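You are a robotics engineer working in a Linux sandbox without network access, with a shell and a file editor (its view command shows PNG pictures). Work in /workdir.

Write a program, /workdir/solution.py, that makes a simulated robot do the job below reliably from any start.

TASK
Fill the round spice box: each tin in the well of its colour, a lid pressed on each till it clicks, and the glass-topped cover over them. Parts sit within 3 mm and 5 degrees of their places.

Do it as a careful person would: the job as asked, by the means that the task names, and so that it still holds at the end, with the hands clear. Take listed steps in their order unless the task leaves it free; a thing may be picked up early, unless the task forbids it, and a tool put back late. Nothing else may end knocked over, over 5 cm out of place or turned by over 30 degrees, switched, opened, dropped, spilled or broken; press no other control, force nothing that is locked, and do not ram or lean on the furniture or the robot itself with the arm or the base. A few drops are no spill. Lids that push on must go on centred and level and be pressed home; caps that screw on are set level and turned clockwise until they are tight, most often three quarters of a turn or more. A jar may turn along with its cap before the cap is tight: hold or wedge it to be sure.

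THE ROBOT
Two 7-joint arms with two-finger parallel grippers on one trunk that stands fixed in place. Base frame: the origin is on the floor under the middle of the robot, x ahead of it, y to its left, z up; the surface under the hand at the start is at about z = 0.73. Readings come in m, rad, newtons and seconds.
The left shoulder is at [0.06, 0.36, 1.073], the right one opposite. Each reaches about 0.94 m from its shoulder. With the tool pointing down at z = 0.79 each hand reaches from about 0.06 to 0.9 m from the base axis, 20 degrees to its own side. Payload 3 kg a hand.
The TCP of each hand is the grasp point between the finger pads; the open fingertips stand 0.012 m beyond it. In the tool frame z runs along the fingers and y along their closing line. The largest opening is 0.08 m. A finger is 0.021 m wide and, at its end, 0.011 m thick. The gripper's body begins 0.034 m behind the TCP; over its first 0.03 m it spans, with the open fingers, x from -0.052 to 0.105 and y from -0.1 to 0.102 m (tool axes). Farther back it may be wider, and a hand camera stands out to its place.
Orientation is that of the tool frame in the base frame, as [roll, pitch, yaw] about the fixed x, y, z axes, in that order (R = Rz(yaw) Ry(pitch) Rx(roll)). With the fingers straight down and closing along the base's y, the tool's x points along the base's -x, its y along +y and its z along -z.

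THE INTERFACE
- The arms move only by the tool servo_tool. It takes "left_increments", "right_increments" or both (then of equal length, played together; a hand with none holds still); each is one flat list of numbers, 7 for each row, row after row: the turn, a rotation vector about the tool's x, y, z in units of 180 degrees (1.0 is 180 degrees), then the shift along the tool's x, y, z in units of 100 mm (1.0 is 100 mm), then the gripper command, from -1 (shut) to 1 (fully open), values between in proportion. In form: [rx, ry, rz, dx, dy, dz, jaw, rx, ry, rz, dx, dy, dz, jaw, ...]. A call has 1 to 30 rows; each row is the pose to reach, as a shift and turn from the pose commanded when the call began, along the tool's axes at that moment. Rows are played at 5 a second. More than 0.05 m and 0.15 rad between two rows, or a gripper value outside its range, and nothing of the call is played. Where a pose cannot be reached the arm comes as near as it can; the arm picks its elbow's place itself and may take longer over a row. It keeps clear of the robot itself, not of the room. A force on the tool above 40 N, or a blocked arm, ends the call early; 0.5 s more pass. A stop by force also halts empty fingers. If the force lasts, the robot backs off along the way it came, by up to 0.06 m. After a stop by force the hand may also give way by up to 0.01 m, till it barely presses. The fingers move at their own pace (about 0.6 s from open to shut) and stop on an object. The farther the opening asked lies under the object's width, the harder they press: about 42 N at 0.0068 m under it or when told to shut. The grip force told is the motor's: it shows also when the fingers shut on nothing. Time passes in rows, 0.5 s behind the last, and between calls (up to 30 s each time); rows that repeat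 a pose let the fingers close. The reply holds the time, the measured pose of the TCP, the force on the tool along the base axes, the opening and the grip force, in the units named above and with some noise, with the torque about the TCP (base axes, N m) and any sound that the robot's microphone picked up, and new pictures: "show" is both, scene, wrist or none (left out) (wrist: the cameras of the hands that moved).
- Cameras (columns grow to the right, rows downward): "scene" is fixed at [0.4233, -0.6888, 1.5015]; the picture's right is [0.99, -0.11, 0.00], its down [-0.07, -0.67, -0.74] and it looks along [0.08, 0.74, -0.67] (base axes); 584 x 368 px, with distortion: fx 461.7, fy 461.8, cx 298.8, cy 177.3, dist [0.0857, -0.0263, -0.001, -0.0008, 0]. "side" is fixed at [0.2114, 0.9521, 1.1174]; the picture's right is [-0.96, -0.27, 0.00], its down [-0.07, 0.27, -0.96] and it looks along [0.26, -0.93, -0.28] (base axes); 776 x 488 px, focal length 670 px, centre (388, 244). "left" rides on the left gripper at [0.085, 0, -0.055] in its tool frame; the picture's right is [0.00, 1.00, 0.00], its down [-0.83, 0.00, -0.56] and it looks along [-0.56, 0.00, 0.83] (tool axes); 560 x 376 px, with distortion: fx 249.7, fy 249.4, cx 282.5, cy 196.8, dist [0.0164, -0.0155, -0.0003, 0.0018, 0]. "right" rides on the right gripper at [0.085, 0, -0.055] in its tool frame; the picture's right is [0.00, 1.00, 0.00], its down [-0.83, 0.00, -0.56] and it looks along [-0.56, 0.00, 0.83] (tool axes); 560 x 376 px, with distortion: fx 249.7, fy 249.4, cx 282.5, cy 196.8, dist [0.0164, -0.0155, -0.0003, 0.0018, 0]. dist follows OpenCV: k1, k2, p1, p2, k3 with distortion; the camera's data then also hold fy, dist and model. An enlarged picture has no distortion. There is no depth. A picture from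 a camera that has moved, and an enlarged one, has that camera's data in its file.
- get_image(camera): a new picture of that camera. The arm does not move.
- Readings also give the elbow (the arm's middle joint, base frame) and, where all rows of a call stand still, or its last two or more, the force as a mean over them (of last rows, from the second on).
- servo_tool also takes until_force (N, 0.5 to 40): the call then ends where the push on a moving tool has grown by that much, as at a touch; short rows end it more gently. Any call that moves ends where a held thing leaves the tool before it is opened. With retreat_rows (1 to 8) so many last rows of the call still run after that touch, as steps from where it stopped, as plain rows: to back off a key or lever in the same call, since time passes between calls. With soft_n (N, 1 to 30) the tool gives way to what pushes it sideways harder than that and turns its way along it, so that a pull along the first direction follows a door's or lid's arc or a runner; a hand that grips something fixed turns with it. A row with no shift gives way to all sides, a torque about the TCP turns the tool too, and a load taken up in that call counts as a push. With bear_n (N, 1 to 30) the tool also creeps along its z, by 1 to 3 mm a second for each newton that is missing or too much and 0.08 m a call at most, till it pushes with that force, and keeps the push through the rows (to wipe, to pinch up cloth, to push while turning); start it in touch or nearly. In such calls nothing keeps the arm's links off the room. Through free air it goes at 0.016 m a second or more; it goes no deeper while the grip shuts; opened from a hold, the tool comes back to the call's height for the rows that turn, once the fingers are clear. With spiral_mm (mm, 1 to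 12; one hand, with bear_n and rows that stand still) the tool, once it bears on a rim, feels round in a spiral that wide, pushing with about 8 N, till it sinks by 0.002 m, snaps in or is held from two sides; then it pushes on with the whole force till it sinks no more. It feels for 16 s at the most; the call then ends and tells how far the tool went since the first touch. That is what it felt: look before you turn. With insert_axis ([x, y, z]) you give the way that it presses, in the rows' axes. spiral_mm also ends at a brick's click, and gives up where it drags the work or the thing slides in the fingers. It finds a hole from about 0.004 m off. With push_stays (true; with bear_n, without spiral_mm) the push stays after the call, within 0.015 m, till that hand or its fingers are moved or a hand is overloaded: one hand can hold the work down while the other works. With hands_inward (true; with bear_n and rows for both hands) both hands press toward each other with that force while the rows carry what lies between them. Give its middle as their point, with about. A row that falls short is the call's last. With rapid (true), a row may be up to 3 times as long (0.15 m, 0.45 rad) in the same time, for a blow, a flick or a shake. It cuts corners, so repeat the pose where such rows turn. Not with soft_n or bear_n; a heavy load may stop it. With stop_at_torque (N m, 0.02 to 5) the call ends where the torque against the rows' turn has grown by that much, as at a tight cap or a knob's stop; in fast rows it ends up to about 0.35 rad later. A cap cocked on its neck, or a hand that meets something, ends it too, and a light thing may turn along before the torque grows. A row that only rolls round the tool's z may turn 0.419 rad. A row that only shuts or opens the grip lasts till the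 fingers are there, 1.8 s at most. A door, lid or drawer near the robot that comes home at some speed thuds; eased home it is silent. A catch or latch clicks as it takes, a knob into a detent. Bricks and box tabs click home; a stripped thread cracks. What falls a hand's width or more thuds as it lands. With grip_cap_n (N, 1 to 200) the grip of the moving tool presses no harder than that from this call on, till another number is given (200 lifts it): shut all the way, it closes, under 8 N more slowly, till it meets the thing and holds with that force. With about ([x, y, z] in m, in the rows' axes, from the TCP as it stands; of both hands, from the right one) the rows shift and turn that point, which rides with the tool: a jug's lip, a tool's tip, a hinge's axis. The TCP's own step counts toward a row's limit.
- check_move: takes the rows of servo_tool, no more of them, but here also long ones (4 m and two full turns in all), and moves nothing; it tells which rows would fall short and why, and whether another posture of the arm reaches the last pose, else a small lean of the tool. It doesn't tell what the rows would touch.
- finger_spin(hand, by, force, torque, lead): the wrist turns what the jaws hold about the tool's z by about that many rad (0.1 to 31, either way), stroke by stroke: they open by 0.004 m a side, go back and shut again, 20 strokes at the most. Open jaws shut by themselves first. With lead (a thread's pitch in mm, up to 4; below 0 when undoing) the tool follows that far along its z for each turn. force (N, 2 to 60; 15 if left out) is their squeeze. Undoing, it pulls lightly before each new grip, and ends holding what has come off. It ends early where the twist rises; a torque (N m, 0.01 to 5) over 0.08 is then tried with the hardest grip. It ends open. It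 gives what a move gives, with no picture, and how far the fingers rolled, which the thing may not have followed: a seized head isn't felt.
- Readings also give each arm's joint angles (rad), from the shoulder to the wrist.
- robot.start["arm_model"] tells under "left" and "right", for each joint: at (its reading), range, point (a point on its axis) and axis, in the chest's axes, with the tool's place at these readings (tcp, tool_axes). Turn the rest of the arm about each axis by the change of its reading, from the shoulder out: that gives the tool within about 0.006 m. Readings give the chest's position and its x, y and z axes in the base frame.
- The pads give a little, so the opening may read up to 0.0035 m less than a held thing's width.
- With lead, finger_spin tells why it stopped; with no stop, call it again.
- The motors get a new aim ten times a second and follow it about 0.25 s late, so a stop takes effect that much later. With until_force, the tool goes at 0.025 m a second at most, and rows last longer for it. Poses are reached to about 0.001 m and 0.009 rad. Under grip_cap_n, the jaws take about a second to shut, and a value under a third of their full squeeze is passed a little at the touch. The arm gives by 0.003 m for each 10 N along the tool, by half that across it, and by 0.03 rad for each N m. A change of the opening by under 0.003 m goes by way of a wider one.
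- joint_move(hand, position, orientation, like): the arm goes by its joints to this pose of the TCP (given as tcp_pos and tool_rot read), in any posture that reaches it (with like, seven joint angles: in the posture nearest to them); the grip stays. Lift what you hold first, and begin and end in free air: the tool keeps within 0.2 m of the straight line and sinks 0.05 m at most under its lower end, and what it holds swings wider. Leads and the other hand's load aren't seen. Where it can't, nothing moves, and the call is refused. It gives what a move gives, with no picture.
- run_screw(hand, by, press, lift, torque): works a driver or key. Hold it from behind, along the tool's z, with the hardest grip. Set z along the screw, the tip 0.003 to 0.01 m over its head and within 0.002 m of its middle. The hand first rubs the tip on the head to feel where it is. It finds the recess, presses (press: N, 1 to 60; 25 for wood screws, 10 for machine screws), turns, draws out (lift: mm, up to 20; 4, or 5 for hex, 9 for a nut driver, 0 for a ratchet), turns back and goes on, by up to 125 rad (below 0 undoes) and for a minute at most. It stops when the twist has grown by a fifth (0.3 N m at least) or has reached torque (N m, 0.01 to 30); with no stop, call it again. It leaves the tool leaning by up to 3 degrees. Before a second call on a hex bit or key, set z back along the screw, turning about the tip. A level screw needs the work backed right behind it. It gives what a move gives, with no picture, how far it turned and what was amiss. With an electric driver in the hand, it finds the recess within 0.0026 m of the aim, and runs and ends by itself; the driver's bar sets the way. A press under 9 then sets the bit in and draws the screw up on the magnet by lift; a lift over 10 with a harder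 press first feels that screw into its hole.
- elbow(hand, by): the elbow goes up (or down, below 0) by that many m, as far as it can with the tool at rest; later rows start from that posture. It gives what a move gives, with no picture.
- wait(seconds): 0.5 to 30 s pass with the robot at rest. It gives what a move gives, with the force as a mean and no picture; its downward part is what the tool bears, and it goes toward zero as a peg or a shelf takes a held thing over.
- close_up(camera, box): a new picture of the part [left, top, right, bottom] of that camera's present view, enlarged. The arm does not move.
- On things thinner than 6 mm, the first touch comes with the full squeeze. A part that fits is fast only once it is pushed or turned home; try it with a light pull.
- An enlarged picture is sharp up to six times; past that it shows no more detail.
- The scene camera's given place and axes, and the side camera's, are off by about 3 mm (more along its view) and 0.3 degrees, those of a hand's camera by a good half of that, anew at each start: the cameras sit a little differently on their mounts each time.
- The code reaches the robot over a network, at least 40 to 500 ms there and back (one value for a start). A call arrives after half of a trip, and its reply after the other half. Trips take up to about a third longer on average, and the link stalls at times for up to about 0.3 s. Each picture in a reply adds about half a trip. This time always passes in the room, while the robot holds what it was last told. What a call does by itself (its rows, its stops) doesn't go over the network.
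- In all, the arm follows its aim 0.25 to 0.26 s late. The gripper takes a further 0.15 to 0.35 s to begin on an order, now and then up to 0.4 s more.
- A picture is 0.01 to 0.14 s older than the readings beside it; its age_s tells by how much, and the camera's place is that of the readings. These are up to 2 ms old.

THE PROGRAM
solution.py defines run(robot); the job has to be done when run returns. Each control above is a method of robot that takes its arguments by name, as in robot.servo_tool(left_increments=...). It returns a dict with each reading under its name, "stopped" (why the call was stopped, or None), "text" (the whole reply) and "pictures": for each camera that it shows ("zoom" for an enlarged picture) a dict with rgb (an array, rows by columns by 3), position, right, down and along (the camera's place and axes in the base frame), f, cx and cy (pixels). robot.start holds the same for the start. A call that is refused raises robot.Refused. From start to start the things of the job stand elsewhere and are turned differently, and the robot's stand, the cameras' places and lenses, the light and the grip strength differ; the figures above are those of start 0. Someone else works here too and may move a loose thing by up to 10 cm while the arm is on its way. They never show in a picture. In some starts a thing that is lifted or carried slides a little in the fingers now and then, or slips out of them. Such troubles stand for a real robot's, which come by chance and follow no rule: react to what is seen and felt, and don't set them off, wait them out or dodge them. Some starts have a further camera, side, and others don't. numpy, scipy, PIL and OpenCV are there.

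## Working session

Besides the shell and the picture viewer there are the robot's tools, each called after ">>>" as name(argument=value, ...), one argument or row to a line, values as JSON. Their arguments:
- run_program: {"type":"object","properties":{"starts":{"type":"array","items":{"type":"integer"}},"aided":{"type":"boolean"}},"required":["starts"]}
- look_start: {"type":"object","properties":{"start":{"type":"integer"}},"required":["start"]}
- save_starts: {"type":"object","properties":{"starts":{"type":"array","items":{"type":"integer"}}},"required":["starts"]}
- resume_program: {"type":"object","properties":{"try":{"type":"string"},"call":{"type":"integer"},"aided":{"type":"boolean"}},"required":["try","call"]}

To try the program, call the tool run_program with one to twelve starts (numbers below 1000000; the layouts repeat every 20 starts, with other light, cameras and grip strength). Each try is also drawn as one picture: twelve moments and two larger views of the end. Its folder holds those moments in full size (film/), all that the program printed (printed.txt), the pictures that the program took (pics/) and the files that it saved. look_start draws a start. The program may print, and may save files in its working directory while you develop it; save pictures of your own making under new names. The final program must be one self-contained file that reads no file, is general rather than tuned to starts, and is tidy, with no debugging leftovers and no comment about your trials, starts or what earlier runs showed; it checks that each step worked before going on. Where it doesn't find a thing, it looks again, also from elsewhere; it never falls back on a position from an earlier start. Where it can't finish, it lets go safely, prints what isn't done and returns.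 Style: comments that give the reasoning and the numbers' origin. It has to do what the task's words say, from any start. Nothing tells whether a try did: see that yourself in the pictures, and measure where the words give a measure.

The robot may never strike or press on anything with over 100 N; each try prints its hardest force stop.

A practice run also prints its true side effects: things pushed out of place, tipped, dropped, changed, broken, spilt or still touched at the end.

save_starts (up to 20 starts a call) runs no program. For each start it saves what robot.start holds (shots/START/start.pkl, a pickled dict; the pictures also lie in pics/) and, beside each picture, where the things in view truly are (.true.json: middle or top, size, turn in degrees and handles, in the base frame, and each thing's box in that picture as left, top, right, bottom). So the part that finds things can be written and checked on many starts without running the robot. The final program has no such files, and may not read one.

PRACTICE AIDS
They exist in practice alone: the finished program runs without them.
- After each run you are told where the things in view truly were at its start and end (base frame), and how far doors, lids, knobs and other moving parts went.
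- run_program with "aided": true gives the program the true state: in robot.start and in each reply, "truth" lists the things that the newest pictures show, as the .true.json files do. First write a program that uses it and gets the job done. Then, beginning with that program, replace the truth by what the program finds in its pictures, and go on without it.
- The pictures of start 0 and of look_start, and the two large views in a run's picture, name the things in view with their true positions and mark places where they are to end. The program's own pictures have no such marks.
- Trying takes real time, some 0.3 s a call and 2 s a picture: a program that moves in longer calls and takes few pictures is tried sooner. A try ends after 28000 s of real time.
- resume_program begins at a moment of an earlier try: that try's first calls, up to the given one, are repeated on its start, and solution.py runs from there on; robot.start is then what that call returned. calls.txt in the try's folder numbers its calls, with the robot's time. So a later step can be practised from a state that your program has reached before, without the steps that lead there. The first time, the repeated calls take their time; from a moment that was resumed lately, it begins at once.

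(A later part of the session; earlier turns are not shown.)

```bash
cd /workdir && sed -n 1,420p solution.py
```

```text
"""Fill the round spice box: tins into their wells, a lid on each, the cover on top.

The hand cameras do all the seeing. A survey from above maps the parts and the
instruction card; the painted rings of the block then serve to calibrate both
cameras. Each part is measured again just before it is gripped, and once more in
the fingers, together with its place, just before it is set down. Whenever a look
or a touch disagrees with the map, the table is surveyed anew.

Lengths are in metres, angles in radians, and "height" is above the table top.
"""
import contextlib
import copy
import itertools
from dataclasses import dataclass

import cv2
import numpy as np
from scipy import ndimage
from scipy.optimize import least_squares, linear_sum_assignment
from scipy.spatial.transform import Rotation

# Sizes of the parts, measured in calibrated hand-camera pictures and by touch.
TABLE_Z = 0.73            # as given; the calibration refines it
BLOCK_R, BLOCK_H = 0.106, 0.030
STEP_H = 0.022            # the shoulder of the block on which the cover rests
WELL_PITCH, WELL_FLOOR = 0.0683, 0.012
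RING_R = 0.0275           # outer edge of the painted ring round a well
TIN_R, TIN_H = 0.023, 0.044
RIM_R = 0.0216            # middle of the tin's 1 mm wide steel rim
LID_R, LID_H = 0.0255, 0.012
WINDOW_R, LID_TOP_R = 0.017, 0.0248     # edges of the lid's flat steel ring
TIN_SEATED_H = WELL_FLOOR + TIN_H
LID_SEATED_H = 0.060
COVER_R, COVER_H, GLASS_R = 0.106, 0.046, 0.0887
KNOB_R, KNOB_H = 0.014, 0.076
CARD_WIDTH, CARD_H, CARD_DEPTH = 0.42, 0.265, 0.153     # it leans back by 30 degrees

# Each kind of part: its radius and height, its foot's height when it is home and
# where it first meets its seat, and the width by which the fingers take it.
RADIUS = {"tin": TIN_R, "lid": LID_R, "cover": COVER_R}
HEIGHT = {"tin": TIN_H, "lid": LID_H, "cover": COVER_H}
HOME = {"tin": WELL_FLOOR, "lid": LID_SEATED_H - LID_H, "cover": STEP_H}
MOUTH = {"tin": BLOCK_H, "lid": TIN_SEATED_H, "cover": BLOCK_H}
WIDTH = {"tin": 2 * TIN_R, "lid": 2 * LID_R, "cover": 2 * KNOB_R}

# The colours in the order of the card, as the hand cameras show them on the painted
# rings and on the tins' walls, which the table lights from below.
COLOURS = {"green": ((62, 98, 51), (36, 43, 17)),
           "blue": ((61, 75, 113), (32, 32, 38)),
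           "yellow": ((121, 96, 27), (74, 56, 10)),
           "red": ((94, 32, 24), (59, 21, 10)),
           "black": ((35, 30, 26), (28, 21, 11)),
           "purple": ((99, 67, 108), (44, 27, 33)),
           "white": ((186, 179, 160), (75, 66, 48))}

UP = np.array([0.0, 0.0, 1.0])
# The hand camera in the tool frame: its place, and its right, down, along axes.
CAMERA_AT = np.array([0.085, 0.0, -0.055])
CAMERA_AXES = np.array([[0, 1, 0], [-0.8277, 0, -0.5612], [-0.5612, 0, 0.8277]]).T


def unit_circle(n):
    angle = np.arange(n) * 2 * np.pi / n
    return np.column_stack([np.cos(angle), np.sin(angle), np.zeros(n)])


def about_z(angle):
    cos, sin = np.cos(angle), np.sin(angle)
    return np.array([[cos, -sin, 0], [sin, cos, 0], [0, 0, 1]])


def attitude(yaw, lean):
    """The tool's axes. Poses are (x, y, z, yaw, lean) throughout.

    lean tips the hand toward its camera, about the closing line. That line stays
    level, so a part gripped with some lean is level again at that lean and any yaw.
    """
    cos, sin = np.cos(lean), np.sin(lean)
    return about_z(yaw) @ np.array([[-cos, 0, sin], [0, 1, 0], [-sin, 0, -cos]])


def at_height(point, z):
    return np.array([point[0], point[1], z])


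def apart(a, b):
    """Distance as seen from above."""
    return float(np.hypot(a[0] - b[0], a[1] - b[1]))


def corners(low, high):
    return np.array(list(itertools.product(*zip(low, high))))


def sheet(low, high, spacing):
    """A grid of points between two corners."""
    axes = [np.linspace(a, b, int(np.ceil((b - a) / spacing)) + 1) for a, b in zip(low, high)]
    return np.stack(np.meshgrid(*axes), axis=-1).reshape(-1, 3)


def finger_boxes(opening):
    """Both fingers in the tool frame: a slim tip, and a thicker part above it."""
    y = opening / 2
    return [((-0.0105, side * y, z0), (0.0105, side * (y + thick), z1))
            for side in (-1, 1)
            for z0, z1, thick in ((-0.009, 0.012, 0.012), (-0.036, -0.009, 0.026))]


def cylinder(foot, radius, height, axes=np.eye(3)):
    """Points on a cylinder's wall, about 6 mm apart round it and 12 mm along it."""
    circle = radius * unit_circle(int(radius * 1000) + 1)
    levels = np.linspace(0, height, int(height / 0.012) + 2)
    return np.vstack([circle + level * UP for level in levels]) @ axes.T + foot

# ------------------------------------------------------------------ pictures

class View:
    """A hand-camera picture with its geometry.

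    mount is the correction to the camera's given pose: a shift and a rotation
    vector in the camera's own axes.
    """

    def __init__(self, picture, mount, opening):
        self.rgb = picture["rgb"].astype(np.float32)
        self.focal = np.array([picture["f"], picture.get("fy", picture["f"])])
        self.centre = np.array([picture["cx"], picture["cy"]]) - 0.5
        self.dist = picture.get("dist", np.zeros(5))
        self.given_at = np.array(picture["position"])
        self.given_axes = Rotation.from_matrix(np.column_stack(
            [picture["right"], picture["down"], picture["along"]])).as_matrix()
        self.set_mount(mount)
        self.clear = np.zeros(self.rgb.shape[:2], np.uint8)
        self.clear[3:-3, 3:-3] = 1
        self.tool_axes = self.given_axes @ CAMERA_AXES.T
        self.tool_at = self.given_at - self.tool_axes @ CAMERA_AT
        # The fingers are masked out, with 1.5 mm to spare for the mount's error.
        for low, high in finger_boxes(opening):
            box = corners(np.minimum(low, high) - 0.0015, np.maximum(low, high) + 0.0015)
            self.hide(self.tool_at + box @ self.tool_axes.T)

    def set_mount(self, mount):
        self.at = self.given_at + self.given_axes @ mount[:3]
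        self.axes = self.given_axes @ Rotation.from_rotvec(mount[3:]).as_matrix()

    def within(self, origin, axes):
        """The same view, in a frame with this origin and these axes."""
        other = copy.copy(self)
        other.at, other.axes = (self.at - origin) @ axes, axes.T @ self.axes
        return other

    def without(self, bodies):
        """The same view with these convex bodies masked."""
        other = copy.copy(self)
        other.clear = self.clear.copy()
        for body in bodies:
            other.hide(body)
        return other

    def project(self, points):
        q = (points - self.at) @ self.axes
        depth = np.maximum(q[..., 2], 1e-3)
        x, y = q[..., 0] / depth, q[..., 1] / depth
        k1, k2, p1, p2, k3 = self.dist
        r2 = np.minimum(x * x + y * y, 3.0)     # the lens model only holds in view
        gain = 1 + r2 * (k1 + r2 * (k2 + r2 * k3))
        bent = np.stack([x * gain + 2 * p1 * x * y + p2 * (r2 + 2 * x * x),
                         y * gain + p1 * (r2 + 2 * y * y) + 2 * p2 * x * y], axis=-1)
        return bent * self.focal + self.centre

    def hide(self, points):
        """Mask what lies behind the convex body with these corners."""
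        points = points[(points - self.at) @ self.axes[:, 2] > 0.005]
        if len(points) > 2:
            pixels = np.clip(self.project(points), -2e4, 2e4).astype(np.int32)
            cv2.fillConvexPoly(self.clear, cv2.convexHull(pixels), 0)

    @staticmethod
    def lookup(image, pixels, mode=cv2.INTER_LINEAR):
        grid = pixels.astype(np.float32).reshape(-1, pixels.shape[-2], 2)
        values = cv2.remap(image, grid, None, mode)
        return values.reshape(pixels.shape[:-1] + image.shape[2:])

    def colours(self, points):
        return self.lookup(self.rgb, self.project(points))

    def sees(self, points):
        return self.lookup(self.clear, self.project(points), cv2.INTER_NEAREST) > 0


class Plan:
    """A grid on the table, onto which pictures are laid flat at a chosen height.

    A level rim of known size is a circle of known size there, in every view.
    """

    def __init__(self, low, high, cell):
        self.cell = cell
        self.xy = np.stack(np.meshgrid(np.arange(low[0], high[0], cell),
                                       np.arange(low[1], high[1], cell), indexing="ij"), axis=-1)

    def flatten(self, view, z):
        """The picture's log colours on the grid, and where they are valid."""
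        pixels = view.project(np.dstack([self.xy, np.full(self.xy.shape[:2], z)]))
        valid = cv2.erode(view.lookup(view.clear, pixels, cv2.INTER_NEAREST), np.ones((5, 5)))
        # Logarithms make an edge in shadow count as much as one in the light.
        return np.log(view.lookup(view.rgb, pixels) + 12), valid.astype(np.float32)

    def round_sum(self, radius, layers, order):
        """For every cell, the mean over the circle round it of a field's radial part.

        order 0 is a plain value, 1 a vector and 2 a direction in doubled angles.
        """
        n = int(radius / self.cell) + 2
        i, j = np.mgrid[-n:n + 1, -n:n + 1]
        ring = np.maximum(0, 1 - abs(np.hypot(i, j) - radius / self.cell))
        angle = order * np.arctan2(j, i)
        return sum(cv2.filter2D(layer, -1, np.float32(ring * wave / ring.sum()),
                                borderType=cv2.BORDER_CONSTANT)
                   for layer, wave in zip(layers, (np.cos(angle), np.sin(angle))))

    def rim_score(self, view, z, rims):
        """How well the rims fit round each cell (1 at best), and the share in view."""
        image, valid = self.flatten(view, z)
        image = cv2.GaussianBlur(image, (0, 0), 0.7)
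        di, dj = np.gradient(image, axis=(0, 1))
        score = share = 0
        for radius, kind in rims:
            # Each field is scaled to length one where it is well above the grain
            # (2 to 3 % a cell), so that one bright glint can't pass for a rim.
            if kind == "edge":
                a, b = (di * di - dj * dj).sum(2), 2 * (di * dj).sum(2)
                length, order = (di * di + dj * dj).sum(2) + 0.05 ** 2, 2
            elif kind == "line":
                dii, dij = np.gradient(di[..., 2])
                djj = np.gradient(dj[..., 2], axis=1)
                a, b = (djj - dii) * (dii + djj < 0), -2 * dij * (dii + djj < 0)
                length, order = np.sqrt(a * a + b * b + 0.02 ** 2), 2
            else:
                a, b = di @ STEPS[kind], dj @ STEPS[kind]
                length, order = np.sqrt(a * a + b * b + 0.03 ** 2), 1
            score += self.round_sum(radius, [a * valid / length, b * valid / length], order)
            share += self.round_sum(radius, [valid], 0)
        return score / len(rims), share / len(rims)

    def joint_score(self, views, z, rims):
        """The mean score over the views; only a rim at this height fits in all of them."""
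        score = share = 0
        for view in views:
            s, n = self.rim_score(view, z, rims)
            score, share = score + s, share + n
        return score / np.maximum(share, min(1.5, 0.8 * len(views)))

    def peaks(self, score, least, window=0.03):
        """Scores above least that are the best in a window round them, with their places; best first."""
        top = (score == ndimage.maximum_filter(score, round(window / self.cell))) & (score > least)
        order = np.argsort(-score[top])
        return list(zip(score[top][order], self.xy[top][order]))

    def value(self, score, points):
        index = np.moveaxis((points[..., :2] - self.xy[0, 0]) / self.cell, -1, 0)
        return ndimage.map_coordinates(score, index, order=1)


# How each part's top shows. Steel is the only bright thing in the blue channel:
# going outward, blue makes a thin "line", or it "rise"s or "fall"s. At "wood" the
# picture turns redder, and an "edge" is a step in any colour.
STEPS = {"rise": np.float32([0, 0, 1]), "fall": np.float32([0, 0, -1]), "wood": np.float32([2, -2, 0])}
RIMS = {"tin": [(RIM_R, "line")],
        "far tin": [(RIM_R, "line"), (0.0222, "edge")],     # from afar the thin line is blurred
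        "lid": [(WINDOW_R, "rise"), (LID_TOP_R, "fall")],
        "well": [(RING_R, "edge")],
        "cover": [(GLASS_R, "wood")]}
# For exact work only a sharp rim will do; a rounded one shifts with the line of sight.
SHARP_RIM = {"tin": (RIM_R, "line"), "lid": (WINDOW_R, "edge"),
             "well": (RING_R, "edge"), "cover": (GLASS_R, "wood")}


# ------------------------------------------------------------ exact measuring

def robust_fit(residuals, guess, spread, noise):
    """Least squares that shrugs off outliers; spread is how well each guess is known."""
    def cost(x):
        r = residuals(guess + x * spread) / noise
        return np.concatenate([np.sign(r) * np.sqrt(np.log1p(r * r)), x])
    return guess + least_squares(cost, np.zeros(len(guess)), max_nfev=40).x * spread


def rim_response(view, points, outward, kind, offsets, blur):
    """The strength of a rim of this kind at these offsets outward from the points."""
    image = np.log(view.colours(points[:, None] + outward[:, None] * offsets[:, None]) + 12)
    step = offsets[1] - offsets[0]
    sigma, order = blur / step, 2 if kind == "line" else 1
    slope = ndimage.gaussian_filter1d(image - image[:, :1], sigma, axis=1, order=order,
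                                      mode="nearest") * sigma ** order
    if kind == "edge":
        return np.linalg.norm(slope, axis=2)
    return -slope[..., 2] if kind == "line" else slope @ STEPS[kind]


def fit_rims(view, model, guess, spread, bands=(0.0014, 0.0008, 0.0006), noise=0.00015):
    """Fit circles to the picture's edges. model(x) gives (centre, axes, radius, kind) for each.

    Returns x, the share of the rims in view that fits, and the rims' share in view.
    """
    circle, offsets = unit_circle(72), np.arange(-30, 31) * 1e-4
    x, spread = np.array(guess, float), np.array(spread, float)

    def rim_points(x):
        return np.vstack([centre + radius * circle @ axes.T for centre, axes, radius, _ in model(x)])

    for band in bands:
        planes, found, seen = [], [], []
        for centre, axes, radius, kind in model(x):
            outward = circle @ axes.T
            points = centre + radius * outward
            response = rim_response(view, points, outward, kind, offsets, 0.0004)
            best = np.argmax(response * (abs(offsets) <= band), axis=1).clip(1, len(offsets) - 2)
            before, peak, after = (response[np.arange(len(best)), best + k] for k in (-1, 0, 1))
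            # A parabola through the peak places the edge between two samples.
            between = 0.5 * (before - after) / np.minimum(before - 2 * peak + after, -1e-9)
            edge = points + outward * (offsets[best] + between.clip(-1, 1) * 1e-4)[:, None]
            # The true rim touches the plane through the camera and the edge's tangent.
            normal = np.cross(edge - view.at, np.cross(axes[:, 2], outward))
            planes.append(normal / np.linalg.norm(normal, axis=1, keepdims=True))
            seen.append(view.sees(points))
            found.append(seen[-1] & (peak > 0.012) & (peak >= before) & (peak >= after))
        planes, found, seen = np.vstack(planes), np.concatenate(found), np.concatenate(seen)
        if found.sum() < 12:
            return x, 0.0, seen.mean()

        def misses(x):
            return ((rim_points(x) - view.at) * planes).sum(1)[found]
        x = robust_fit(misses, x, spread, noise)
    return x, (abs(misses(x)) < 1.7 * noise).sum() / seen.sum(), seen.mean()


def level_rims(kind, centre):
    return [(centre, np.eye(3), *SHARP_RIM[kind])]


def measure(view, kind, near, reach):
    """The middle of a level top of this kind within reach of near, or None."""
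    border = reach + RIMS[kind][-1][0] + 0.005
    plan = Plan(near[:2] - border, near[:2] + border, 0.001)
    score = plan.joint_score([view], near[2], RIMS[kind])
    score[np.linalg.norm(plan.xy - near[:2], axis=2) > reach] = 0
    # A label's edge or a seam may score as well as the rim, so several peaks are fitted.
    # The radius is left a little free: it takes up half a millimetre of error in height.
    radius, shows = SHARP_RIM[kind]
    tries = [fit_rims(view, lambda x: [(at_height(x, near[2]), np.eye(3), x[2], shows)],
                      [*xy, radius], [0.002, 0.002, 0.005 * radius])
             for _, xy in plan.peaks(score, 0.3, window=0.005)[:3]]
    x, fits, seen = max(tries, key=lambda fit: fit[1], default=(None, 0, 0))
    return at_height(x, near[2]) if fits > 0.8 and seen > 0.4 else None


def measure_held(view, kind, top, lean):
    """How a part sits in the fingers: its top and its levelling lean, or None.

    The view is in the tool frame. A part that has slid can only have gone along
    the pads and turned about the closing line, so these are searched.
    """
    def rims(x):
        return [(x[:3], attitude(0, x[3]).T, *SHARP_RIM[kind])]

    def fit(guess):
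        return fit_rims(view, rims, guess, [0.001, 0.001, 0.001, 0.02])[:2]

    def doubt(x):
        # A slide is mostly downward. The label's edge in front and the rim behind can
        # pass for a tin that has gone 1 cm aside and tipped, so that counts for less.
        return 15 * abs(x[0] - top[0]) + 0.6 * abs(x[3] - lean)

    x, fits = fit([*top, lean])
    if fits < 0.75:
        border, guesses = SHARP_RIM[kind][0] + 0.004, []
        # No step of the search may move the rim by more than 2 mm, or the fit won't catch it.
        plan = Plan((-border - 0.012, -border), (border + 0.012, border), min(border / 25, 0.0015))
        tips = np.linspace(-0.4, 0.4, 2 * round(0.4 * RADIUS[kind] / 0.002) + 1)
        for tip, sink in itertools.product(tips, np.arange(-0.006, 0.017, 0.002)):
            axes = attitude(0, lean + tip).T
            score = plan.joint_score([view.within(top, axes)], -sink, [SHARP_RIM[kind]])
            score[(abs(plan.xy) > (0.012, 1.5 * plan.cell)).any(2)] = 0
            cell = np.unravel_index(score.argmax(), score.shape)
            guess = (*(top + axes @ [*plan.xy[cell], -sink]), lean + tip)
            guesses.append((score[cell] - doubt(guess), guess))
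        found, better = max((fit(guess) for _, guess in sorted(guesses)[-8:]),
                            key=lambda f: f[1] - doubt(f[0]))
        # Some circle always fits a little better by chance; a slide must show clearly.
        if better > fits + 0.12:
            x, fits = found, better
    if fits < 0.6:
        return None
    # The distance is told by the rim's size alone, which glints and bright spices
    # falsify by up to 1.5 %. A smaller change along the line of sight isn't believed.
    sight = (top - view.at) / np.linalg.norm(top - view.at)
    along = (x[:3] - top) @ sight
    return x[:3] - (along * sight if abs(along) < 0.002 else 0), x[3]


def well_places(pose):
    """The middles of the seven wells from above, for the block's pose (x, y, yaw)."""
    ring = WELL_PITCH * unit_circle(6) @ about_z(pose[2]).T
    return np.vstack([np.zeros(2), ring[:, :2]]) + pose[:2]


def block_rims(kind, pose, z):
    return [rim for place in well_places(pose) for rim in level_rims(kind, at_height(place, z))]


def best_pattern(plan, score, yaws):
    """The score and pose (x, y, yaw) of the best fit of the pattern of wells."""
    best = (-np.inf, None)
    for yaw in yaws:
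        total = sum(cv2.warpAffine(score, np.float32([[1, 0, -dj], [0, 1, -di]]), score.shape[::-1])
                    for di, dj in well_places(np.array([0, 0, yaw])) / plan.cell) / 7
        cell = np.unravel_index(total.argmax(), total.shape)
        if total[cell] > best[0]:
            best = (total[cell], np.append(plan.xy[cell], yaw))
```

>>> run_program(
  starts=[170,171,172,173,174,175,176,177,178,179],
)

```text
start 170: the program ran to its end; ended at 546 s after 321 calls; force stops 0; side effects: none; picture: runs/027_start170/film.png
truly, at the start (base frame, m): round spice block middle [0.42, -0.026, 0.745], turned -90.0 degrees; green cardamom tin middle [0.388, 0.14, 0.752], turned -116.0 degrees; red cloves tin middle [0.575, 0.217, 0.752], turned -91.0 degrees; yellow ginger tin middle [0.322, 0.247, 0.752], turned -92.0 degrees; blue cinnamon tin middle [0.503, 0.134, 0.752], turned 57.0 degrees; white pepper tin middle [0.308, 0.157, 0.752], turned 122.0 degrees; purple fennel tin middle [0.408, 0.214, 0.752], turned 10.0 degrees; black nutmeg tin middle [0.501, 0.225, 0.752], turned -76.0 degrees; glass-topped cover middle [0.414, -0.28, 0.768], turned -90.0 degrees; window lid middle [0.685, 0.219, 0.736], turned -147.0 degrees; window lid middle [0.582, 0.081, 0.736], turned 87.0 degrees; window lid middle [0.581, 0.008, 0.736], turned 82.0 degrees; window lid middle [0.69, -0.345, 0.736], turned 125.0 degrees; window lid middle [0.578, -0.21, 0.736], turned 105.0 degrees; window lid middle [0.574, -0.313, 0.736], turned -133.0 degrees; window lid middle [0.578, -0.081, 0.736], turned 16.0 degrees
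truly, at the end (base frame, m): round spice block middle [0.42, -0.026, 0.745], turned -90.0 degrees; green cardamom tin middle [0.42, -0.027, 0.764], turned -116.0 degrees; red cloves tin middle [0.421, -0.095, 0.764], turned -56.0 degrees; yellow ginger tin middle [0.479, -0.061, 0.764], turned -125.0 degrees; blue cinnamon tin middle [0.478, 0.009, 0.764], turned 57.0 degrees; white pepper tin middle [0.42, 0.041, 0.764], turned 146.0 degrees; purple fennel tin middle [0.361, 0.006, 0.764], turned -25.0 degrees; black nutmeg tin middle [0.361, -0.061, 0.764], turned -84.0 degrees; glass-topped cover middle [0.419, -0.027, 0.79], turned -90.0 degrees; window lid middle [0.42, -0.027, 0.784], turned -107.0 degrees; window lid middle [0.42, 0.041, 0.784], turned 21.0 degrees; window lid middle [0.478, 0.009, 0.784], turned 112.0 degrees; window lid middle [0.421, -0.095, 0.784], turned 139.0 degrees; window lid middle [0.479, -0.061, 0.784], turned 71.0 degrees; window lid middle [0.361, -0.061, 0.784], turned -88.0 degrees; window lid middle [0.361, 0.006, 0.784], turned 45.0 degrees
Looking again: the tin slipped out of the left hand

start 171: the program ran to its end; ended at 562 s after 290 calls; force stops 0; side effects: none; picture: runs/027_start171/film.png
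truly, at the start (base frame, m): round spice block middle [0.447, 0.092, 0.745], turned -98.0 degrees; green cardamom tin middle [0.464, 0.286, 0.752], turned -158.0 degrees; red cloves tin middle [0.619, 0.328, 0.752], turned -108.0 degrees; yellow ginger tin middle [0.357, 0.359, 0.752], turned -92.0 degrees; blue cinnamon tin middle [0.56, 0.252, 0.752], turned -94.0 degrees; white pepper tin middle [0.386, 0.265, 0.752], turned 119.0 degrees; purple fennel tin middle [0.649, 0.252, 0.752], turned -21.0 degrees; black nutmeg tin middle [0.543, 0.334, 0.752], turned 155.0 degrees; glass-topped cover middle [0.473, -0.158, 0.768], turned -93.0 degrees; window lid middle [0.73, 0.341, 0.736], turned 95.0 degrees; window lid middle [0.612, 0.178, 0.736], turned 87.0 degrees; window lid middle [0.633, 0.097, 0.736], turned -123.0 degrees; window lid middle [0.626, 0.015, 0.736], turned 98.0 degrees; window lid middle [0.635, -0.076, 0.736], turned 109.0 degrees; window lid middle [0.642, -0.151, 0.736], turned 92.0 degrees; window lid middle [0.725, -0.254, 0.736], turned 96.0 degrees
truly, at the end (base frame, m): round spice block middle [0.447, 0.092, 0.745], turned -98.0 degrees; green cardamom tin middle [0.447, 0.093, 0.764], turned -155.0 degrees; red cloves tin middle [0.438, 0.025, 0.764], turned -78.0 degrees; yellow ginger tin middle [0.501, 0.051, 0.764], turned -117.0 degrees; blue cinnamon tin middle [0.511, 0.118, 0.764], turned -94.0 degrees; white pepper tin middle [0.456, 0.16, 0.764], turned 119.0 degrees; purple fennel tin middle [0.393, 0.134, 0.764], turned -61.0 degrees; black nutmeg tin middle [0.384, 0.067, 0.764], turned 155.0 degrees; glass-topped cover middle [0.447, 0.093, 0.79], turned -93.0 degrees; window lid middle [0.447, 0.093, 0.784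], turned 116.0 degrees; window lid middle [0.456, 0.16, 0.784], turned 112.0 degrees; window lid middle [0.393, 0.134, 0.784], turned -118.0 degrees; window lid middle [0.511, 0.118, 0.784], turned 53.0 degrees; window lid middle [0.384, 0.067, 0.784], turned 99.0 degrees; window lid middle [0.501, 0.051, 0.784], turned 53.0 degrees; window lid middle [0.438, 0.025, 0.784], turned 97.0 degrees

start 172: the program ran to its end; ended at 586 s after 304 calls; force stops 0; side effects: none; picture: runs/027_start172/film.png
truly, at the start (base frame, m): round spice block middle [0.574, 0.063, 0.745], turned -87.0 degrees; green cardamom tin middle [0.554, 0.229, 0.752], turned 143.0 degrees; red cloves tin middle [0.876, 0.284, 0.752], turned -159.0 degrees; yellow ginger tin middle [0.437, 0.354, 0.752], turned -68.0 degrees; blue cinnamon tin middle [0.637, 0.248, 0.752], turned -161.0 degrees; white pepper tin middle [0.482, 0.23, 0.752], turned -86.0 degrees; purple fennel tin middle [0.546, 0.337, 0.752], turned 138.0 degrees; black nutmeg tin middle [0.712, 0.372, 0.752], turned 138.0 degrees; glass-topped cover middle [0.564, -0.173, 0.768], turned 0.0 degrees; window lid middle [0.779, 0.284, 0.736], turned 29.0 degrees; window lid middle [0.737, 0.16, 0.736], turned 79.0 degrees; window lid middle [0.73, 0.088, 0.736], turned 90.0 degrees; window lid middle [0.739, -0.031, 0.736], turned 102.0 degrees; window lid middle [0.729, -0.133, 0.736], turned 137.0 degrees; window lid middle [0.848, -0.263, 0.736], turned 113.0 degrees; window lid middle [0.724, -0.229, 0.736], turned 78.0 degrees
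truly, at the end (base frame, m): round spice block middle [0.574, 0.063, 0.745], turned -87.0 degrees; green cardamom tin middle [0.574, 0.063, 0.764], turned 143.0 degrees; red cloves tin middle [0.577, -0.006, 0.764], turned -79.0 degrees; yellow ginger tin middle [0.634, 0.031, 0.764], turned -98.0 degrees; blue cinnamon tin middle [0.631, 0.099, 0.764], turned -161.0 degrees; white pepper tin middle [0.571, 0.13, 0.764], turned -86.0 degrees; purple fennel tin middle [0.514, 0.094, 0.764], turned 108.0 degrees; black nutmeg tin middle [0.517, 0.025, 0.764], turned 138.0 degrees; glass-topped cover middle [0.574, 0.062, 0.79], turned 0.0 degrees; window lid middle [0.574, 0.063, 0.784], turned 24.0 degrees; window lid middle [0.571, 0.13, 0.784], turned 89.0 degrees; window lid middle [0.631, 0.099, 0.784], turned 65.0 degrees; window lid middle [0.514, 0.094, 0.784], turned 77.0 degrees; window lid middle [0.634, 0.031, 0.784], turned 107.0 degrees; window lid middle [0.577, -0.006, 0.784], turned 13.0 degrees; window lid middle [0.517, 0.025, 0.784], turned 122.0 degrees

start 173: the program ran to its end; ended at 713 s after 399 calls; force stops 0; side effects: none; picture: runs/027_start173/film.png
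truly, at the start (base frame, m): round spice block middle [0.435, 0.023, 0.745], turned -88.0 degrees; green cardamom tin middle [0.422, 0.181, 0.752], turned -133.0 degrees; red cloves tin middle [0.617, 0.272, 0.752], turned -111.0 degrees; yellow ginger tin middle [0.374, 0.282, 0.752], turned -54.0 degrees; blue cinnamon tin middle [0.536, 0.274, 0.752], turned 94.0 degrees; white pepper tin middle [0.343, 0.189, 0.752], turned -89.0 degrees; purple fennel tin middle [0.502, 0.184, 0.752], turned -75.0 degrees; black nutmeg tin middle [0.728, 0.28, 0.752], turned 26.0 degrees; glass-topped cover middle [0.422, -0.235, 0.768], turned 108.0 degrees; window lid middle [0.63, 0.2, 0.736], turned 90.0 degrees; window lid middle [0.617, 0.127, 0.736], turned 109.0 degrees; window lid middle [0.634, 0.005, 0.736], turned 115.0 degrees; window lid middle [0.611, -0.122, 0.736], turned 3.0 degrees; window lid middle [0.743, -0.296, 0.736], turned -108.0 degrees; window lid middle [0.608, -0.213, 0.736], turned 92.0 degrees; window lid middle [0.633, -0.296, 0.736], turned 17.0 degrees
truly, at the end (base frame, m): round spice block middle [0.436, 0.023, 0.745], turned -88.0 degrees; green cardamom tin middle [0.436, 0.024, 0.764], turned -133.0 degrees; red cloves tin middle [0.437, -0.044, 0.764], turned -71.0 degrees; yellow ginger tin middle [0.496, -0.008, 0.764], turned -54.0 degrees; blue cinnamon tin middle [0.539, 0.141, 0.753], turned 142.0 degrees; white pepper tin middle [0.433, 0.092, 0.764], turned -49.0 degrees; purple fennel tin middle [0.375, 0.056, 0.764], turned -110.0 degrees; black nutmeg tin middle [0.378, -0.013, 0.764], turned 76.0 degrees; glass-topped cover middle [0.422, -0.235, 0.768], turned 108.0 degrees; window lid middle [0.63, 0.2, 0.736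], turned 90.0 degrees; window lid middle [0.617, 0.127, 0.736], turned 109.0 degrees; window lid middle [0.634, 0.005, 0.736], turned 115.0 degrees; window lid middle [0.611, -0.122, 0.736], turned 3.0 degrees; window lid middle [0.743, -0.296, 0.736], turned -108.0 degrees; window lid middle [0.608, -0.213, 0.736], turned 92.0 degrees; window lid middle [0.633, -0.296, 0.736], turned 17.0 degrees
Looking again: the tin slipped out of the left hand
Not seen: tin
Not seen: tin
Not seen: tin
Looking again: no tin is in sight
Looking again: no grip on a tin is clear and in reach
Looking again: no grip on a tin is clear and in reach
Not seen: tin
Not seen: tin
Not seen: tin
Looking again: no tin is in sight
Not seen: tin
Not seen: tin
Not seen: tin
Looking again: no tin is in sight
Not done: the blue tin, the lid of the green tin, the lid of the blue tin, the lid of the white tin, the lid of the purple tin, the lid of the black tin, the lid of the red tin, the lid of the yellow tin, the cover

start 174: the program ran to its end; ended at 1010 s after 476 calls; force stops 0; side effects: none; picture: runs/027_start174/film.png
truly, at the start (base frame, m): round spice block middle [0.503, 0.083, 0.745], turned -85.0 degrees; green cardamom tin middle [0.506, 0.264, 0.752], turned -134.0 degrees; red cloves tin middle [0.682, 0.329, 0.752], turned -101.0 degrees; yellow ginger tin middle [0.416, 0.328, 0.752], turned 37.0 degrees; blue cinnamon tin middle [0.58, 0.244, 0.752], turned -83.0 degrees; white pepper tin middle [0.409, 0.247, 0.752], turned -69.0 degrees; purple fennel tin middle [0.752, 0.324, 0.752], turned 178.0 degrees; black nutmeg tin middle [0.596, 0.34, 0.752], turned 125.0 degrees; glass-topped cover middle [0.515, -0.167, 0.768], turned 89.0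 degrees; window lid middle [0.678, 0.258, 0.736], turned 97.0 degrees; window lid middle [0.673, 0.167, 0.736], turned 109.0 degrees; window lid middle [0.671, 0.083, 0.736], turned 48.0 degrees; window lid middle [0.672, 0.006, 0.736], turned 86.0 degrees; window lid middle [0.671, -0.064, 0.736], turned 94.0 degrees; window lid middle [0.67, -0.182, 0.736], turned -71.0 degrees; window lid middle [0.787, -0.242, 0.736], turned -37.0 degrees
truly, at the end (base frame, m): round spice block middle [0.504, 0.083, 0.745], turned -86.0 degrees; green cardamom tin middle [0.504, 0.082, 0.764], turned -134.0 degrees; red cloves tin middle [0.508, 0.015, 0.764], turned -61.0 degrees; yellow ginger tin middle [0.564, 0.053, 0.764], turned -13.0 degrees; blue cinnamon tin middle [0.559, 0.121, 0.764], turned -83.0 degrees; white pepper tin middle [0.498, 0.15, 0.764], turned -63.0 degrees; purple fennel tin middle [0.442, 0.112, 0.764], turned 178.0 degrees; black nutmeg tin middle [0.447, 0.044, 0.764], turned 119.0 degrees; glass-topped cover middle [0.503, 0.083, 0.79], turned 89.0 degrees; window lid middle [0.504, 0.082, 0.784], turned 72.0 degrees; window lid middle [0.498, 0.15, 0.784], turned 83.0 degrees; window lid middle [0.559, 0.121, 0.784], turned 28.0 degrees; window lid middle [0.442, 0.112, 0.784], turned 106.0 degrees; window lid middle [0.564, 0.053, 0.784], turned 64.0 degrees; window lid middle [0.447, 0.044, 0.784], turned 19.0 degrees; window lid middle [0.508, 0.015, 0.784], turned -83.0 degrees
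Looking again: the tin slipped out of the left hand
Looking again: the tin slipped out of the left hand
Looking again: the tin slipped out of the left hand
Looking again: the tin slipped out of the left hand
Looking again: the lid slipped out of the left hand
Looking again: the hand touched something beside a lid

start 175: the program ran to its end; ended at 850 s after 384 calls; force stops 0; side effects: none; picture: runs/027_start175/film.png
truly, at the start (base frame, m): round spice block middle [0.467, 0.071, 0.745], turned -89.0 degrees; green cardamom tin middle [0.46, 0.24, 0.752], turned 80.0 degrees; red cloves tin middle [0.619, 0.345, 0.752], turned -82.0 degrees; yellow ginger tin middle [0.38, 0.355, 0.752], turned -131.0 degrees; blue cinnamon tin middle [0.54, 0.256, 0.752], turned -172.0 degrees; white pepper tin middle [0.369, 0.235, 0.752], turned -86.0 degrees; purple fennel tin middle [0.783, 0.311, 0.752], turned 102.0 degrees; black nutmeg tin middle [0.518, 0.341, 0.752], turned -60.0 degrees; glass-topped cover middle [0.454, -0.172, 0.768], turned -89.0 degrees; window lid middle [0.622, 0.271, 0.736], turned 73.0 degrees; window lid middle [0.626, 0.178, 0.736], turned 73.0 degrees; window lid middle [0.626, 0.08, 0.736], turned 102.0 degrees; window lid middle [0.622, 0.002, 0.736], turned 98.0 degrees; window lid middle [0.628, -0.072, 0.736], turned 81.0 degrees; window lid middle [0.625, -0.179, 0.736], turned -36.0 degrees; window lid middle [0.762, -0.258, 0.736], turned 25.0 degrees
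truly, at the end (base frame, m): round spice block middle [0.467, 0.071, 0.745], turned -89.0 degrees; green cardamom tin middle [0.467, 0.07, 0.764], turned 80.0 degrees; red cloves tin middle [0.469, 0.004, 0.764], turned -42.0 degrees; yellow ginger tin middle [0.527, 0.038, 0.764], turned -166.0 degrees; blue cinnamon tin middle [0.524, 0.106, 0.764], turned -172.0 degrees; white pepper tin middle [0.465, 0.138, 0.764], turned -86.0 degrees; purple fennel tin middle [0.407, 0.103, 0.764], turned 102.0 degrees; black nutmeg tin middle [0.408, 0.035, 0.764], turned -61.0 degrees; glass-topped cover middle [0.466, 0.071, 0.79], turned -89.0 degrees; window lid middle [0.467, 0.07, 0.784], turned 45.0 degrees; window lid middle [0.465, 0.138, 0.784], turned 113.0 degrees; window lid middle [0.524, 0.106, 0.784], turned 77.0 degrees; window lid middle [0.407, 0.103, 0.784], turned 98.0 degrees; window lid middle [0.527, 0.038, 0.784], turned 49.0 degrees; window lid middle [0.408, 0.035, 0.784], turned -3.0 degrees; window lid middle [0.469, 0.004, 0.784], turned 57.0 degrees
Looking again: the lid slipped out of the left hand
Looking again: a lid has tipped in the fingers

start 176: the program ran to its end; ended at 577 s after 323 calls; force stops 0; side effects: none; picture: runs/027_start176/film.png
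truly, at the start (base frame, m): round spice block middle [0.41, -0.02, 0.745], turned -90.0 degrees; green cardamom tin middle [0.412, 0.177, 0.752], turned -85.0 degrees; red cloves tin middle [0.396, 0.247, 0.752], turned -77.0 degrees; yellow ginger tin middle [0.321, 0.241, 0.752], turned 31.0 degrees; blue cinnamon tin middle [0.504, 0.143, 0.752], turned 159.0 degrees; white pepper tin middle [0.337, 0.145, 0.752], turned -99.0 degrees; purple fennel tin middle [0.65, 0.233, 0.752], turned -69.0 degrees; black nutmeg tin middle [0.532, 0.237, 0.752], turned -70.0 degrees; glass-topped cover middle [0.421, -0.249, 0.768], turned -90.0 degrees; window lid middle [0.581, 0.152, 0.736], turned 79.0 degrees; window lid middle [0.572, 0.065, 0.736], turned 89.0 degrees; window lid middle [0.582, -0.008, 0.736], turned 82.0 degrees; window lid middle [0.586, -0.101, 0.736], turned 87.0 degrees; window lid middle [0.59, -0.171, 0.736], turned 82.0 degrees; window lid middle [0.599, -0.269, 0.736], turned 81.0 degrees; window lid middle [0.705, -0.323, 0.736], turned 46.0 degrees
truly, at the end (base frame, m): round spice block middle [0.41, -0.02, 0.745], turned -90.0 degrees; green cardamom tin middle [0.41, -0.021, 0.764], turned -84.0 degrees; red cloves tin middle [0.41, -0.089, 0.764], turned -42.0 degrees; yellow ginger tin middle [0.469, -0.054, 0.764], turned 11.0 degrees; blue cinnamon tin middle [0.469, 0.013, 0.764], turned 153.0 degrees; white pepper tin middle [0.41, 0.048, 0.764], turned -99.0 degrees; purple fennel tin middle [0.351, 0.013, 0.764], turned -80.0 degrees; black nutmeg tin middle [0.352, -0.055, 0.764], turned -70.0 degrees; glass-topped cover middle [0.41, -0.021, 0.79], turned -90.0 degrees; window lid middle [0.41, -0.021, 0.784], turned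 48.0 degrees; window lid middle [0.41, 0.048, 0.784], turned 69.0 degrees; window lid middle [0.351, 0.013, 0.784], turned 51.0 degrees; window lid middle [0.469, 0.013, 0.784], turned 97.0 degrees; window lid middle [0.352, -0.055, 0.784], turned 116.0 degrees; window lid middle [0.469, -0.054, 0.784], turned 42.0 degrees; window lid middle [0.41, -0.089, 0.784], turned 76.0 degrees
Looking again: the tin slipped out of the left hand

start 177: the program ran to its end; ended at 545 s after 316 calls; force stops 0; side effects: none; picture: runs/027_start177/film.png
truly, at the start (base frame, m): round spice block middle [0.38, 0.028, 0.745], turned -89.0 degrees; green cardamom tin middle [0.415, 0.204, 0.752], turned -124.0 degrees; red cloves tin middle [0.668, 0.268, 0.752], turned -103.0 degrees; yellow ginger tin middle [0.324, 0.267, 0.752], turned -84.0 degrees; blue cinnamon tin middle [0.49, 0.189, 0.752], turned -93.0 degrees; white pepper tin middle [0.328, 0.194, 0.752], turned -76.0 degrees; purple fennel tin middle [0.405, 0.285, 0.752], turned 65.0 degrees; black nutmeg tin middle [0.498, 0.295, 0.752], turned 180.0 degrees; glass-topped cover middle [0.377, -0.236, 0.768], turned -115.0 degrees; window lid middle [0.589, 0.269, 0.736], turned -78.0 degrees; window lid middle [0.572, 0.161, 0.736], turned 17.0 degrees; window lid middle [0.565, 0.053, 0.736], turned 69.0 degrees; window lid middle [0.586, -0.061, 0.736], turned 82.0 degrees; window lid middle [0.58, -0.295, 0.736], turned -170.0 degrees; window lid middle [0.59, -0.215, 0.736], turned 94.0 degrees; window lid middle [0.683, -0.305, 0.736], turned -15.0 degrees
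truly, at the end (base frame, m): round spice block middle [0.38, 0.028, 0.745], turned -89.0 degrees; green cardamom tin middle [0.38, 0.029, 0.764], turned -124.0 degrees; red cloves tin middle [0.381, -0.039, 0.764], turned -28.0 degrees; yellow ginger tin middle [0.439, -0.005, 0.764], turned -83.0 degrees; blue cinnamon tin middle [0.439, 0.063, 0.764], turned -94.0 degrees; white pepper tin middle [0.38, 0.096, 0.764], turned -51.0 degrees; purple fennel tin middle [0.321, 0.062, 0.764], turned 30.0 degrees; black nutmeg tin middle [0.321, -0.006, 0.764], turned 180.0 degrees; glass-topped cover middle [0.38, 0.029, 0.79], turned -116.0 degrees; window lid middle [0.38, 0.029, 0.784], turned -108.0 degrees; window lid middle [0.38, 0.096, 0.784], turned -73.0 degrees; window lid middle [0.439, 0.063, 0.784], turned 79.0 degrees; window lid middle [0.321, 0.062, 0.784], turned 107.0 degrees; window lid middle [0.321, -0.006, 0.784], turned -134.0 degrees; window lid middle [0.439, -0.005, 0.784], turned 65.0 degrees; window lid middle [0.381, -0.039, 0.784], turned -5.0 degrees
Looking again: a cover is no longer where it was seen

start 178: the program ran to its end; ended at 576 s after 291 calls; force stops 0; side effects: none; picture: runs/027_start178/film.png
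truly, at the start (base frame, m): round spice block middle [0.492, 0.087, 0.745], turned -91.0 degrees; green cardamom tin middle [0.498, 0.257, 0.752], turned -128.0 degrees; red cloves tin middle [0.612, 0.341, 0.752], turned -12.0 degrees; yellow ginger tin middle [0.41, 0.34, 0.752], turned -9.0 degrees; blue cinnamon tin middle [0.586, 0.235, 0.752], turned -96.0 degrees; white pepper tin middle [0.418, 0.239, 0.752], turned -98.0 degrees; purple fennel tin middle [0.533, 0.352, 0.752], turned 38.0 degrees; black nutmeg tin middle [0.724, 0.332, 0.752], turned -85.0 degrees; glass-topped cover middle [0.511, -0.171, 0.768], turned 9.0 degrees; window lid middle [0.689, 0.258, 0.736], turned 90.0 degrees; window lid middle [0.669, 0.174, 0.736], turned 106.0 degrees; window lid middle [0.68, 0.093, 0.736], turned 84.0 degrees; window lid middle [0.646, 0.013, 0.736], turned 106.0 degrees; window lid middle [0.68, -0.07, 0.736], turned 85.0 degrees; window lid middle [0.696, -0.146, 0.736], turned 88.0 degrees; window lid middle [0.737, -0.227, 0.736], turned -74.0 degrees
truly, at the end (base frame, m): round spice block middle [0.492, 0.087, 0.745], turned -91.0 degrees; green cardamom tin middle [0.491, 0.087, 0.764], turned -128.0 degrees; red cloves tin middle [0.49, 0.02, 0.764], turned 23.0 degrees; yellow ginger tin middle [0.549, 0.052, 0.764], turned -44.0 degrees; blue cinnamon tin middle [0.551, 0.119, 0.764], turned -96.0 degrees; white pepper tin middle [0.493, 0.155, 0.764], turned -98.0 degrees; purple fennel tin middle [0.433, 0.123, 0.764], turned 3.0 degrees; black nutmeg tin middle [0.432, 0.053, 0.764], turned -85.0 degrees; glass-topped cover middle [0.492, 0.088, 0.79], turned 9.0 degrees; window lid middle [0.491, 0.087, 0.784], turned 60.0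 degrees; window lid middle [0.493, 0.155, 0.784], turned 69.0 degrees; window lid middle [0.433, 0.123, 0.784], turned 108.0 degrees; window lid middle [0.551, 0.119, 0.784], turned 121.0 degrees; window lid middle [0.432, 0.053, 0.784], turned 115.0 degrees; window lid middle [0.549, 0.052, 0.784], turned 52.0 degrees; window lid middle [0.49, 0.02, 0.784], turned -60.0 degrees

start 179: the program ran to its end; ended at 526 s after 290 calls; force stops 0; side effects: none; picture: runs/027_start179/film.png
truly, at the start (base frame, m): round spice block middle [0.441, -0.075, 0.745], turned -90.0 degrees; green cardamom tin middle [0.446, 0.088, 0.752], turned -122.0 degrees; red cloves tin middle [0.593, 0.182, 0.752], turned -154.0 degrees; yellow ginger tin middle [0.382, 0.189, 0.752], turned -77.0 degrees; blue cinnamon tin middle [0.544, 0.088, 0.752], turned -78.0 degrees; white pepper tin middle [0.365, 0.095, 0.752], turned 135.0 degrees; purple fennel tin middle [0.489, 0.188, 0.752], turned -176.0 degrees; black nutmeg tin middle [0.738, 0.144, 0.752], turned -29.0 degrees; glass-topped cover middle [0.444, -0.319, 0.768], turned -97.0 degrees; window lid middle [0.622, 0.089, 0.736], turned 97.0 degrees; window lid middle [0.618, 0.01, 0.736], turned 88.0 degrees; window lid middle [0.596, -0.093, 0.736], turned 105.0 degrees; window lid middle [0.624, -0.165, 0.736], turned 0.0 degrees; window lid middle [0.631, -0.271, 0.736], turned -65.0 degrees; window lid middle [0.732, -0.391, 0.736], turned 41.0 degrees; window lid middle [0.626, -0.419, 0.736], turned 62.0 degrees
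truly, at the end (base frame, m): round spice block middle [0.441, -0.075, 0.745], turned -90.0 degrees; green cardamom tin middle [0.442, -0.076, 0.764], turned -122.0 degrees; red cloves tin middle [0.442, -0.143, 0.764], turned -119.0 degrees; yellow ginger tin middle [0.5, -0.109, 0.764], turned -112.0 degrees; blue cinnamon tin middle [0.5, -0.041, 0.764], turned -79.0 degrees; white pepper tin middle [0.441, -0.008, 0.764], turned 159.0 degrees; purple fennel tin middle [0.382, -0.042, 0.764], turned 149.0 degrees; black nutmeg tin middle [0.383, -0.11, 0.764], turned 26.0 degrees; glass-topped cover middle [0.44, -0.076, 0.79], turned -97.0 degrees; window lid middle [0.442, -0.076, 0.784], turned 67.0 degrees; window lid middle [0.441, -0.008, 0.784], turned 123.0 degrees; window lid middle [0.5, -0.041, 0.784], turned 84.0 degrees; window lid middle [0.382, -0.042, 0.784], turned 30.0 degrees; window lid middle [0.5, -0.109, 0.784], turned 25.0 degrees; window lid middle [0.383, -0.11, 0.784], turned 41.0 degrees; window lid middle [0.442, -0.143, 0.784], turned 32.0 degrees
```

View /workdir/runs/027_start173/film.png

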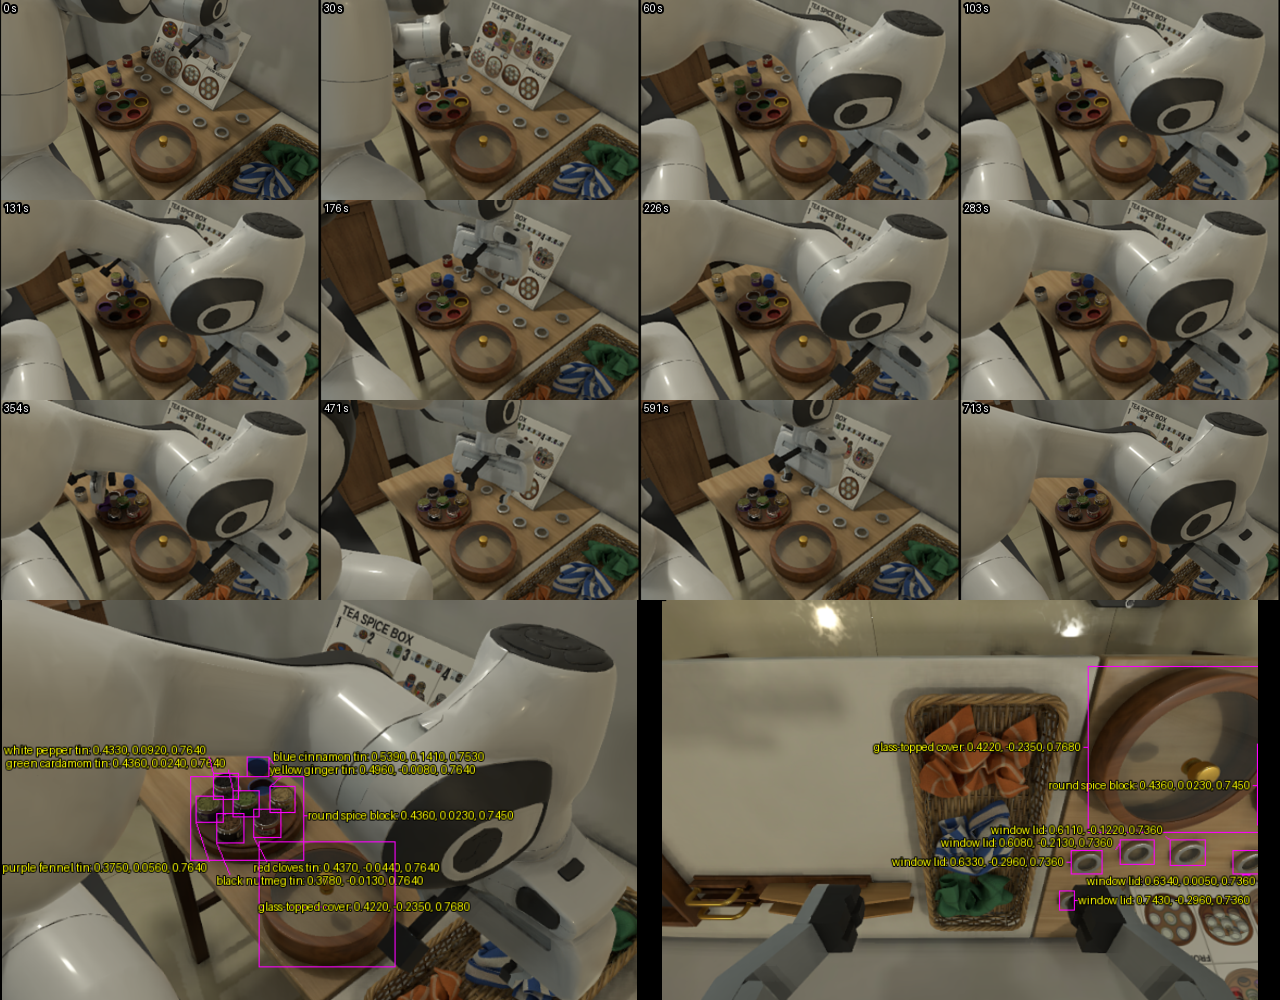

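```bash
cd /workdir; ls runs/027_start173 runs/027_start173/pics | head -150 | tr '\n' ' '; sed -n 1,400p runs/027_start173/calls.txt | cut -c1-150 | sed -n 25,75p
```

```text
runs/027_start173: calls.txt film film.png pics printed.txt solution.py  runs/027_start173/pics: 000_left.json 000_left.png 000_right.json 000_right.png 000_scene.json 000_scene.png 000_side.json 000_side.png 006_left.json 006_left.png 008_left.json 008_left.png 012_right.json 012_right.png 014_right.json 014_right.png 017_zoom.json 017_zoom.png 019_zoom.json 019_zoom.png 022_zoom.json 022_zoom.png 026_zoom.json 026_zoom.png 028_zoom.json 028_zoom.png 031_zoom.json 031_zoom.png 033_left.json 033_left.png 036_left.json 036_left.png 038_left.json 038_left.png 040_left.json 040_left.png 043_left.json 043_left.png 045_right.json 045_right.png 047_right.json 047_right.png 051_right.json 051_right.png 053_right.json 053_right.png 056_right.json 056_right.png 061_zoom.json 061_zoom.png 069_zoom.json 069_zoom.png 078_zoom.json 078_zoom.png 081_zoom.json 081_zoom.png 092_left.json 092_left.png 095_left.json 095_left.png 097_left.json 097_left.png 099_left.json 099_left.png 101_left.json 101_left.png 104_right.json 104_right.png 106_right.json 106_right.png 110_right.json 110_right.png 112_right.json 112_right.png 114_right.json 114_right.png 117_left.json 117_left.png 119_left.json 119_left.png 122_left.json 122_left.png 124_left.json 124_left.png 127_left.json 127_left.png 129_right.json 129_right.png 131_right.json 131_right.png 134_right.json 134_right.png 137_right.json 137_right.png 139_right.json 139_right.png 142_left.json 142_left.png 144_left.json 144_left.png 147_left.json 147_left.png 149_left.json 149_left.png 152_left.json 152_left.png 154_right.json 154_right.png 156_right.json 156_right.png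 159_right.json 159_right.png 162_right.json 162_right.png 164_right.json 164_right.png 168_zoom.json 168_zoom.png 176_zoom.json 176_zoom.png 183_zoom.json 183_zoom.png 187_zoom.json 187_zoom.png 193_zoom.json 193_zoom.png 201_zoom.json 201_zoom.png 204_zoom.json 204_zoom.png 211_zoom.json 211_zoom.png 219_zoom.json 219_zoom.png 222_zoom.json 222_zoom.png 228_zoom.json 228_zoom.png 236_zoom.json 236_zoom.png 239_zoom.json 25 47.2 s close_up
26 50.9 s servo_tool
27 51.0 s get_image
28 52.6 s servo_tool
29 52.6 s get_image
30 55.2 s servo_tool
31 55.3 s get_image
32 57.3 s servo_tool
33 57.4 s get_image
34 59.8 s servo_tool
35 59.9 s get_image
36 63.1 s servo_tool
37 63.1 s get_image
38 64.7 s servo_tool
39 64.8 s get_image
40 67.2 s servo_tool
41 69.7 s servo_tool
42 69.8 s get_image
43 71.9 s servo_tool
44 71.9 s get_image
45 74.3 s servo_tool
46 74.4 s get_image
47 91.7 s servo_tool
48 91.8 s check_move
49 95.0 s servo_tool
50 95.0 s close_up
51 97.1 s servo_tool
52 99.3 s servo_tool
53 101.0 s servo_tool
54 102.5 s servo_tool
55 104.8 s servo_tool
56 104.8 s close_up
57 106.2 s servo_tool
58 107.6 s servo_tool
59 109.4 s servo_tool
60 115.0 s servo_tool
61 116.1 s servo_tool
62 117.5 s servo_tool
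63 117.5 s close_up
64 118.3 s check_move
65 120.7 s servo_tool
66 120.8 s close_up
67 122.9 s servo_tool
68 125.1 s servo_tool
69 126.8 s servo_tool
70 128.4 s servo_tool
71 131.3 s servo_tool
72 132.5 s servo_tool
73 133.7 s servo_tool
74 136.7 s servo_tool
75 136.7 s get_image
```

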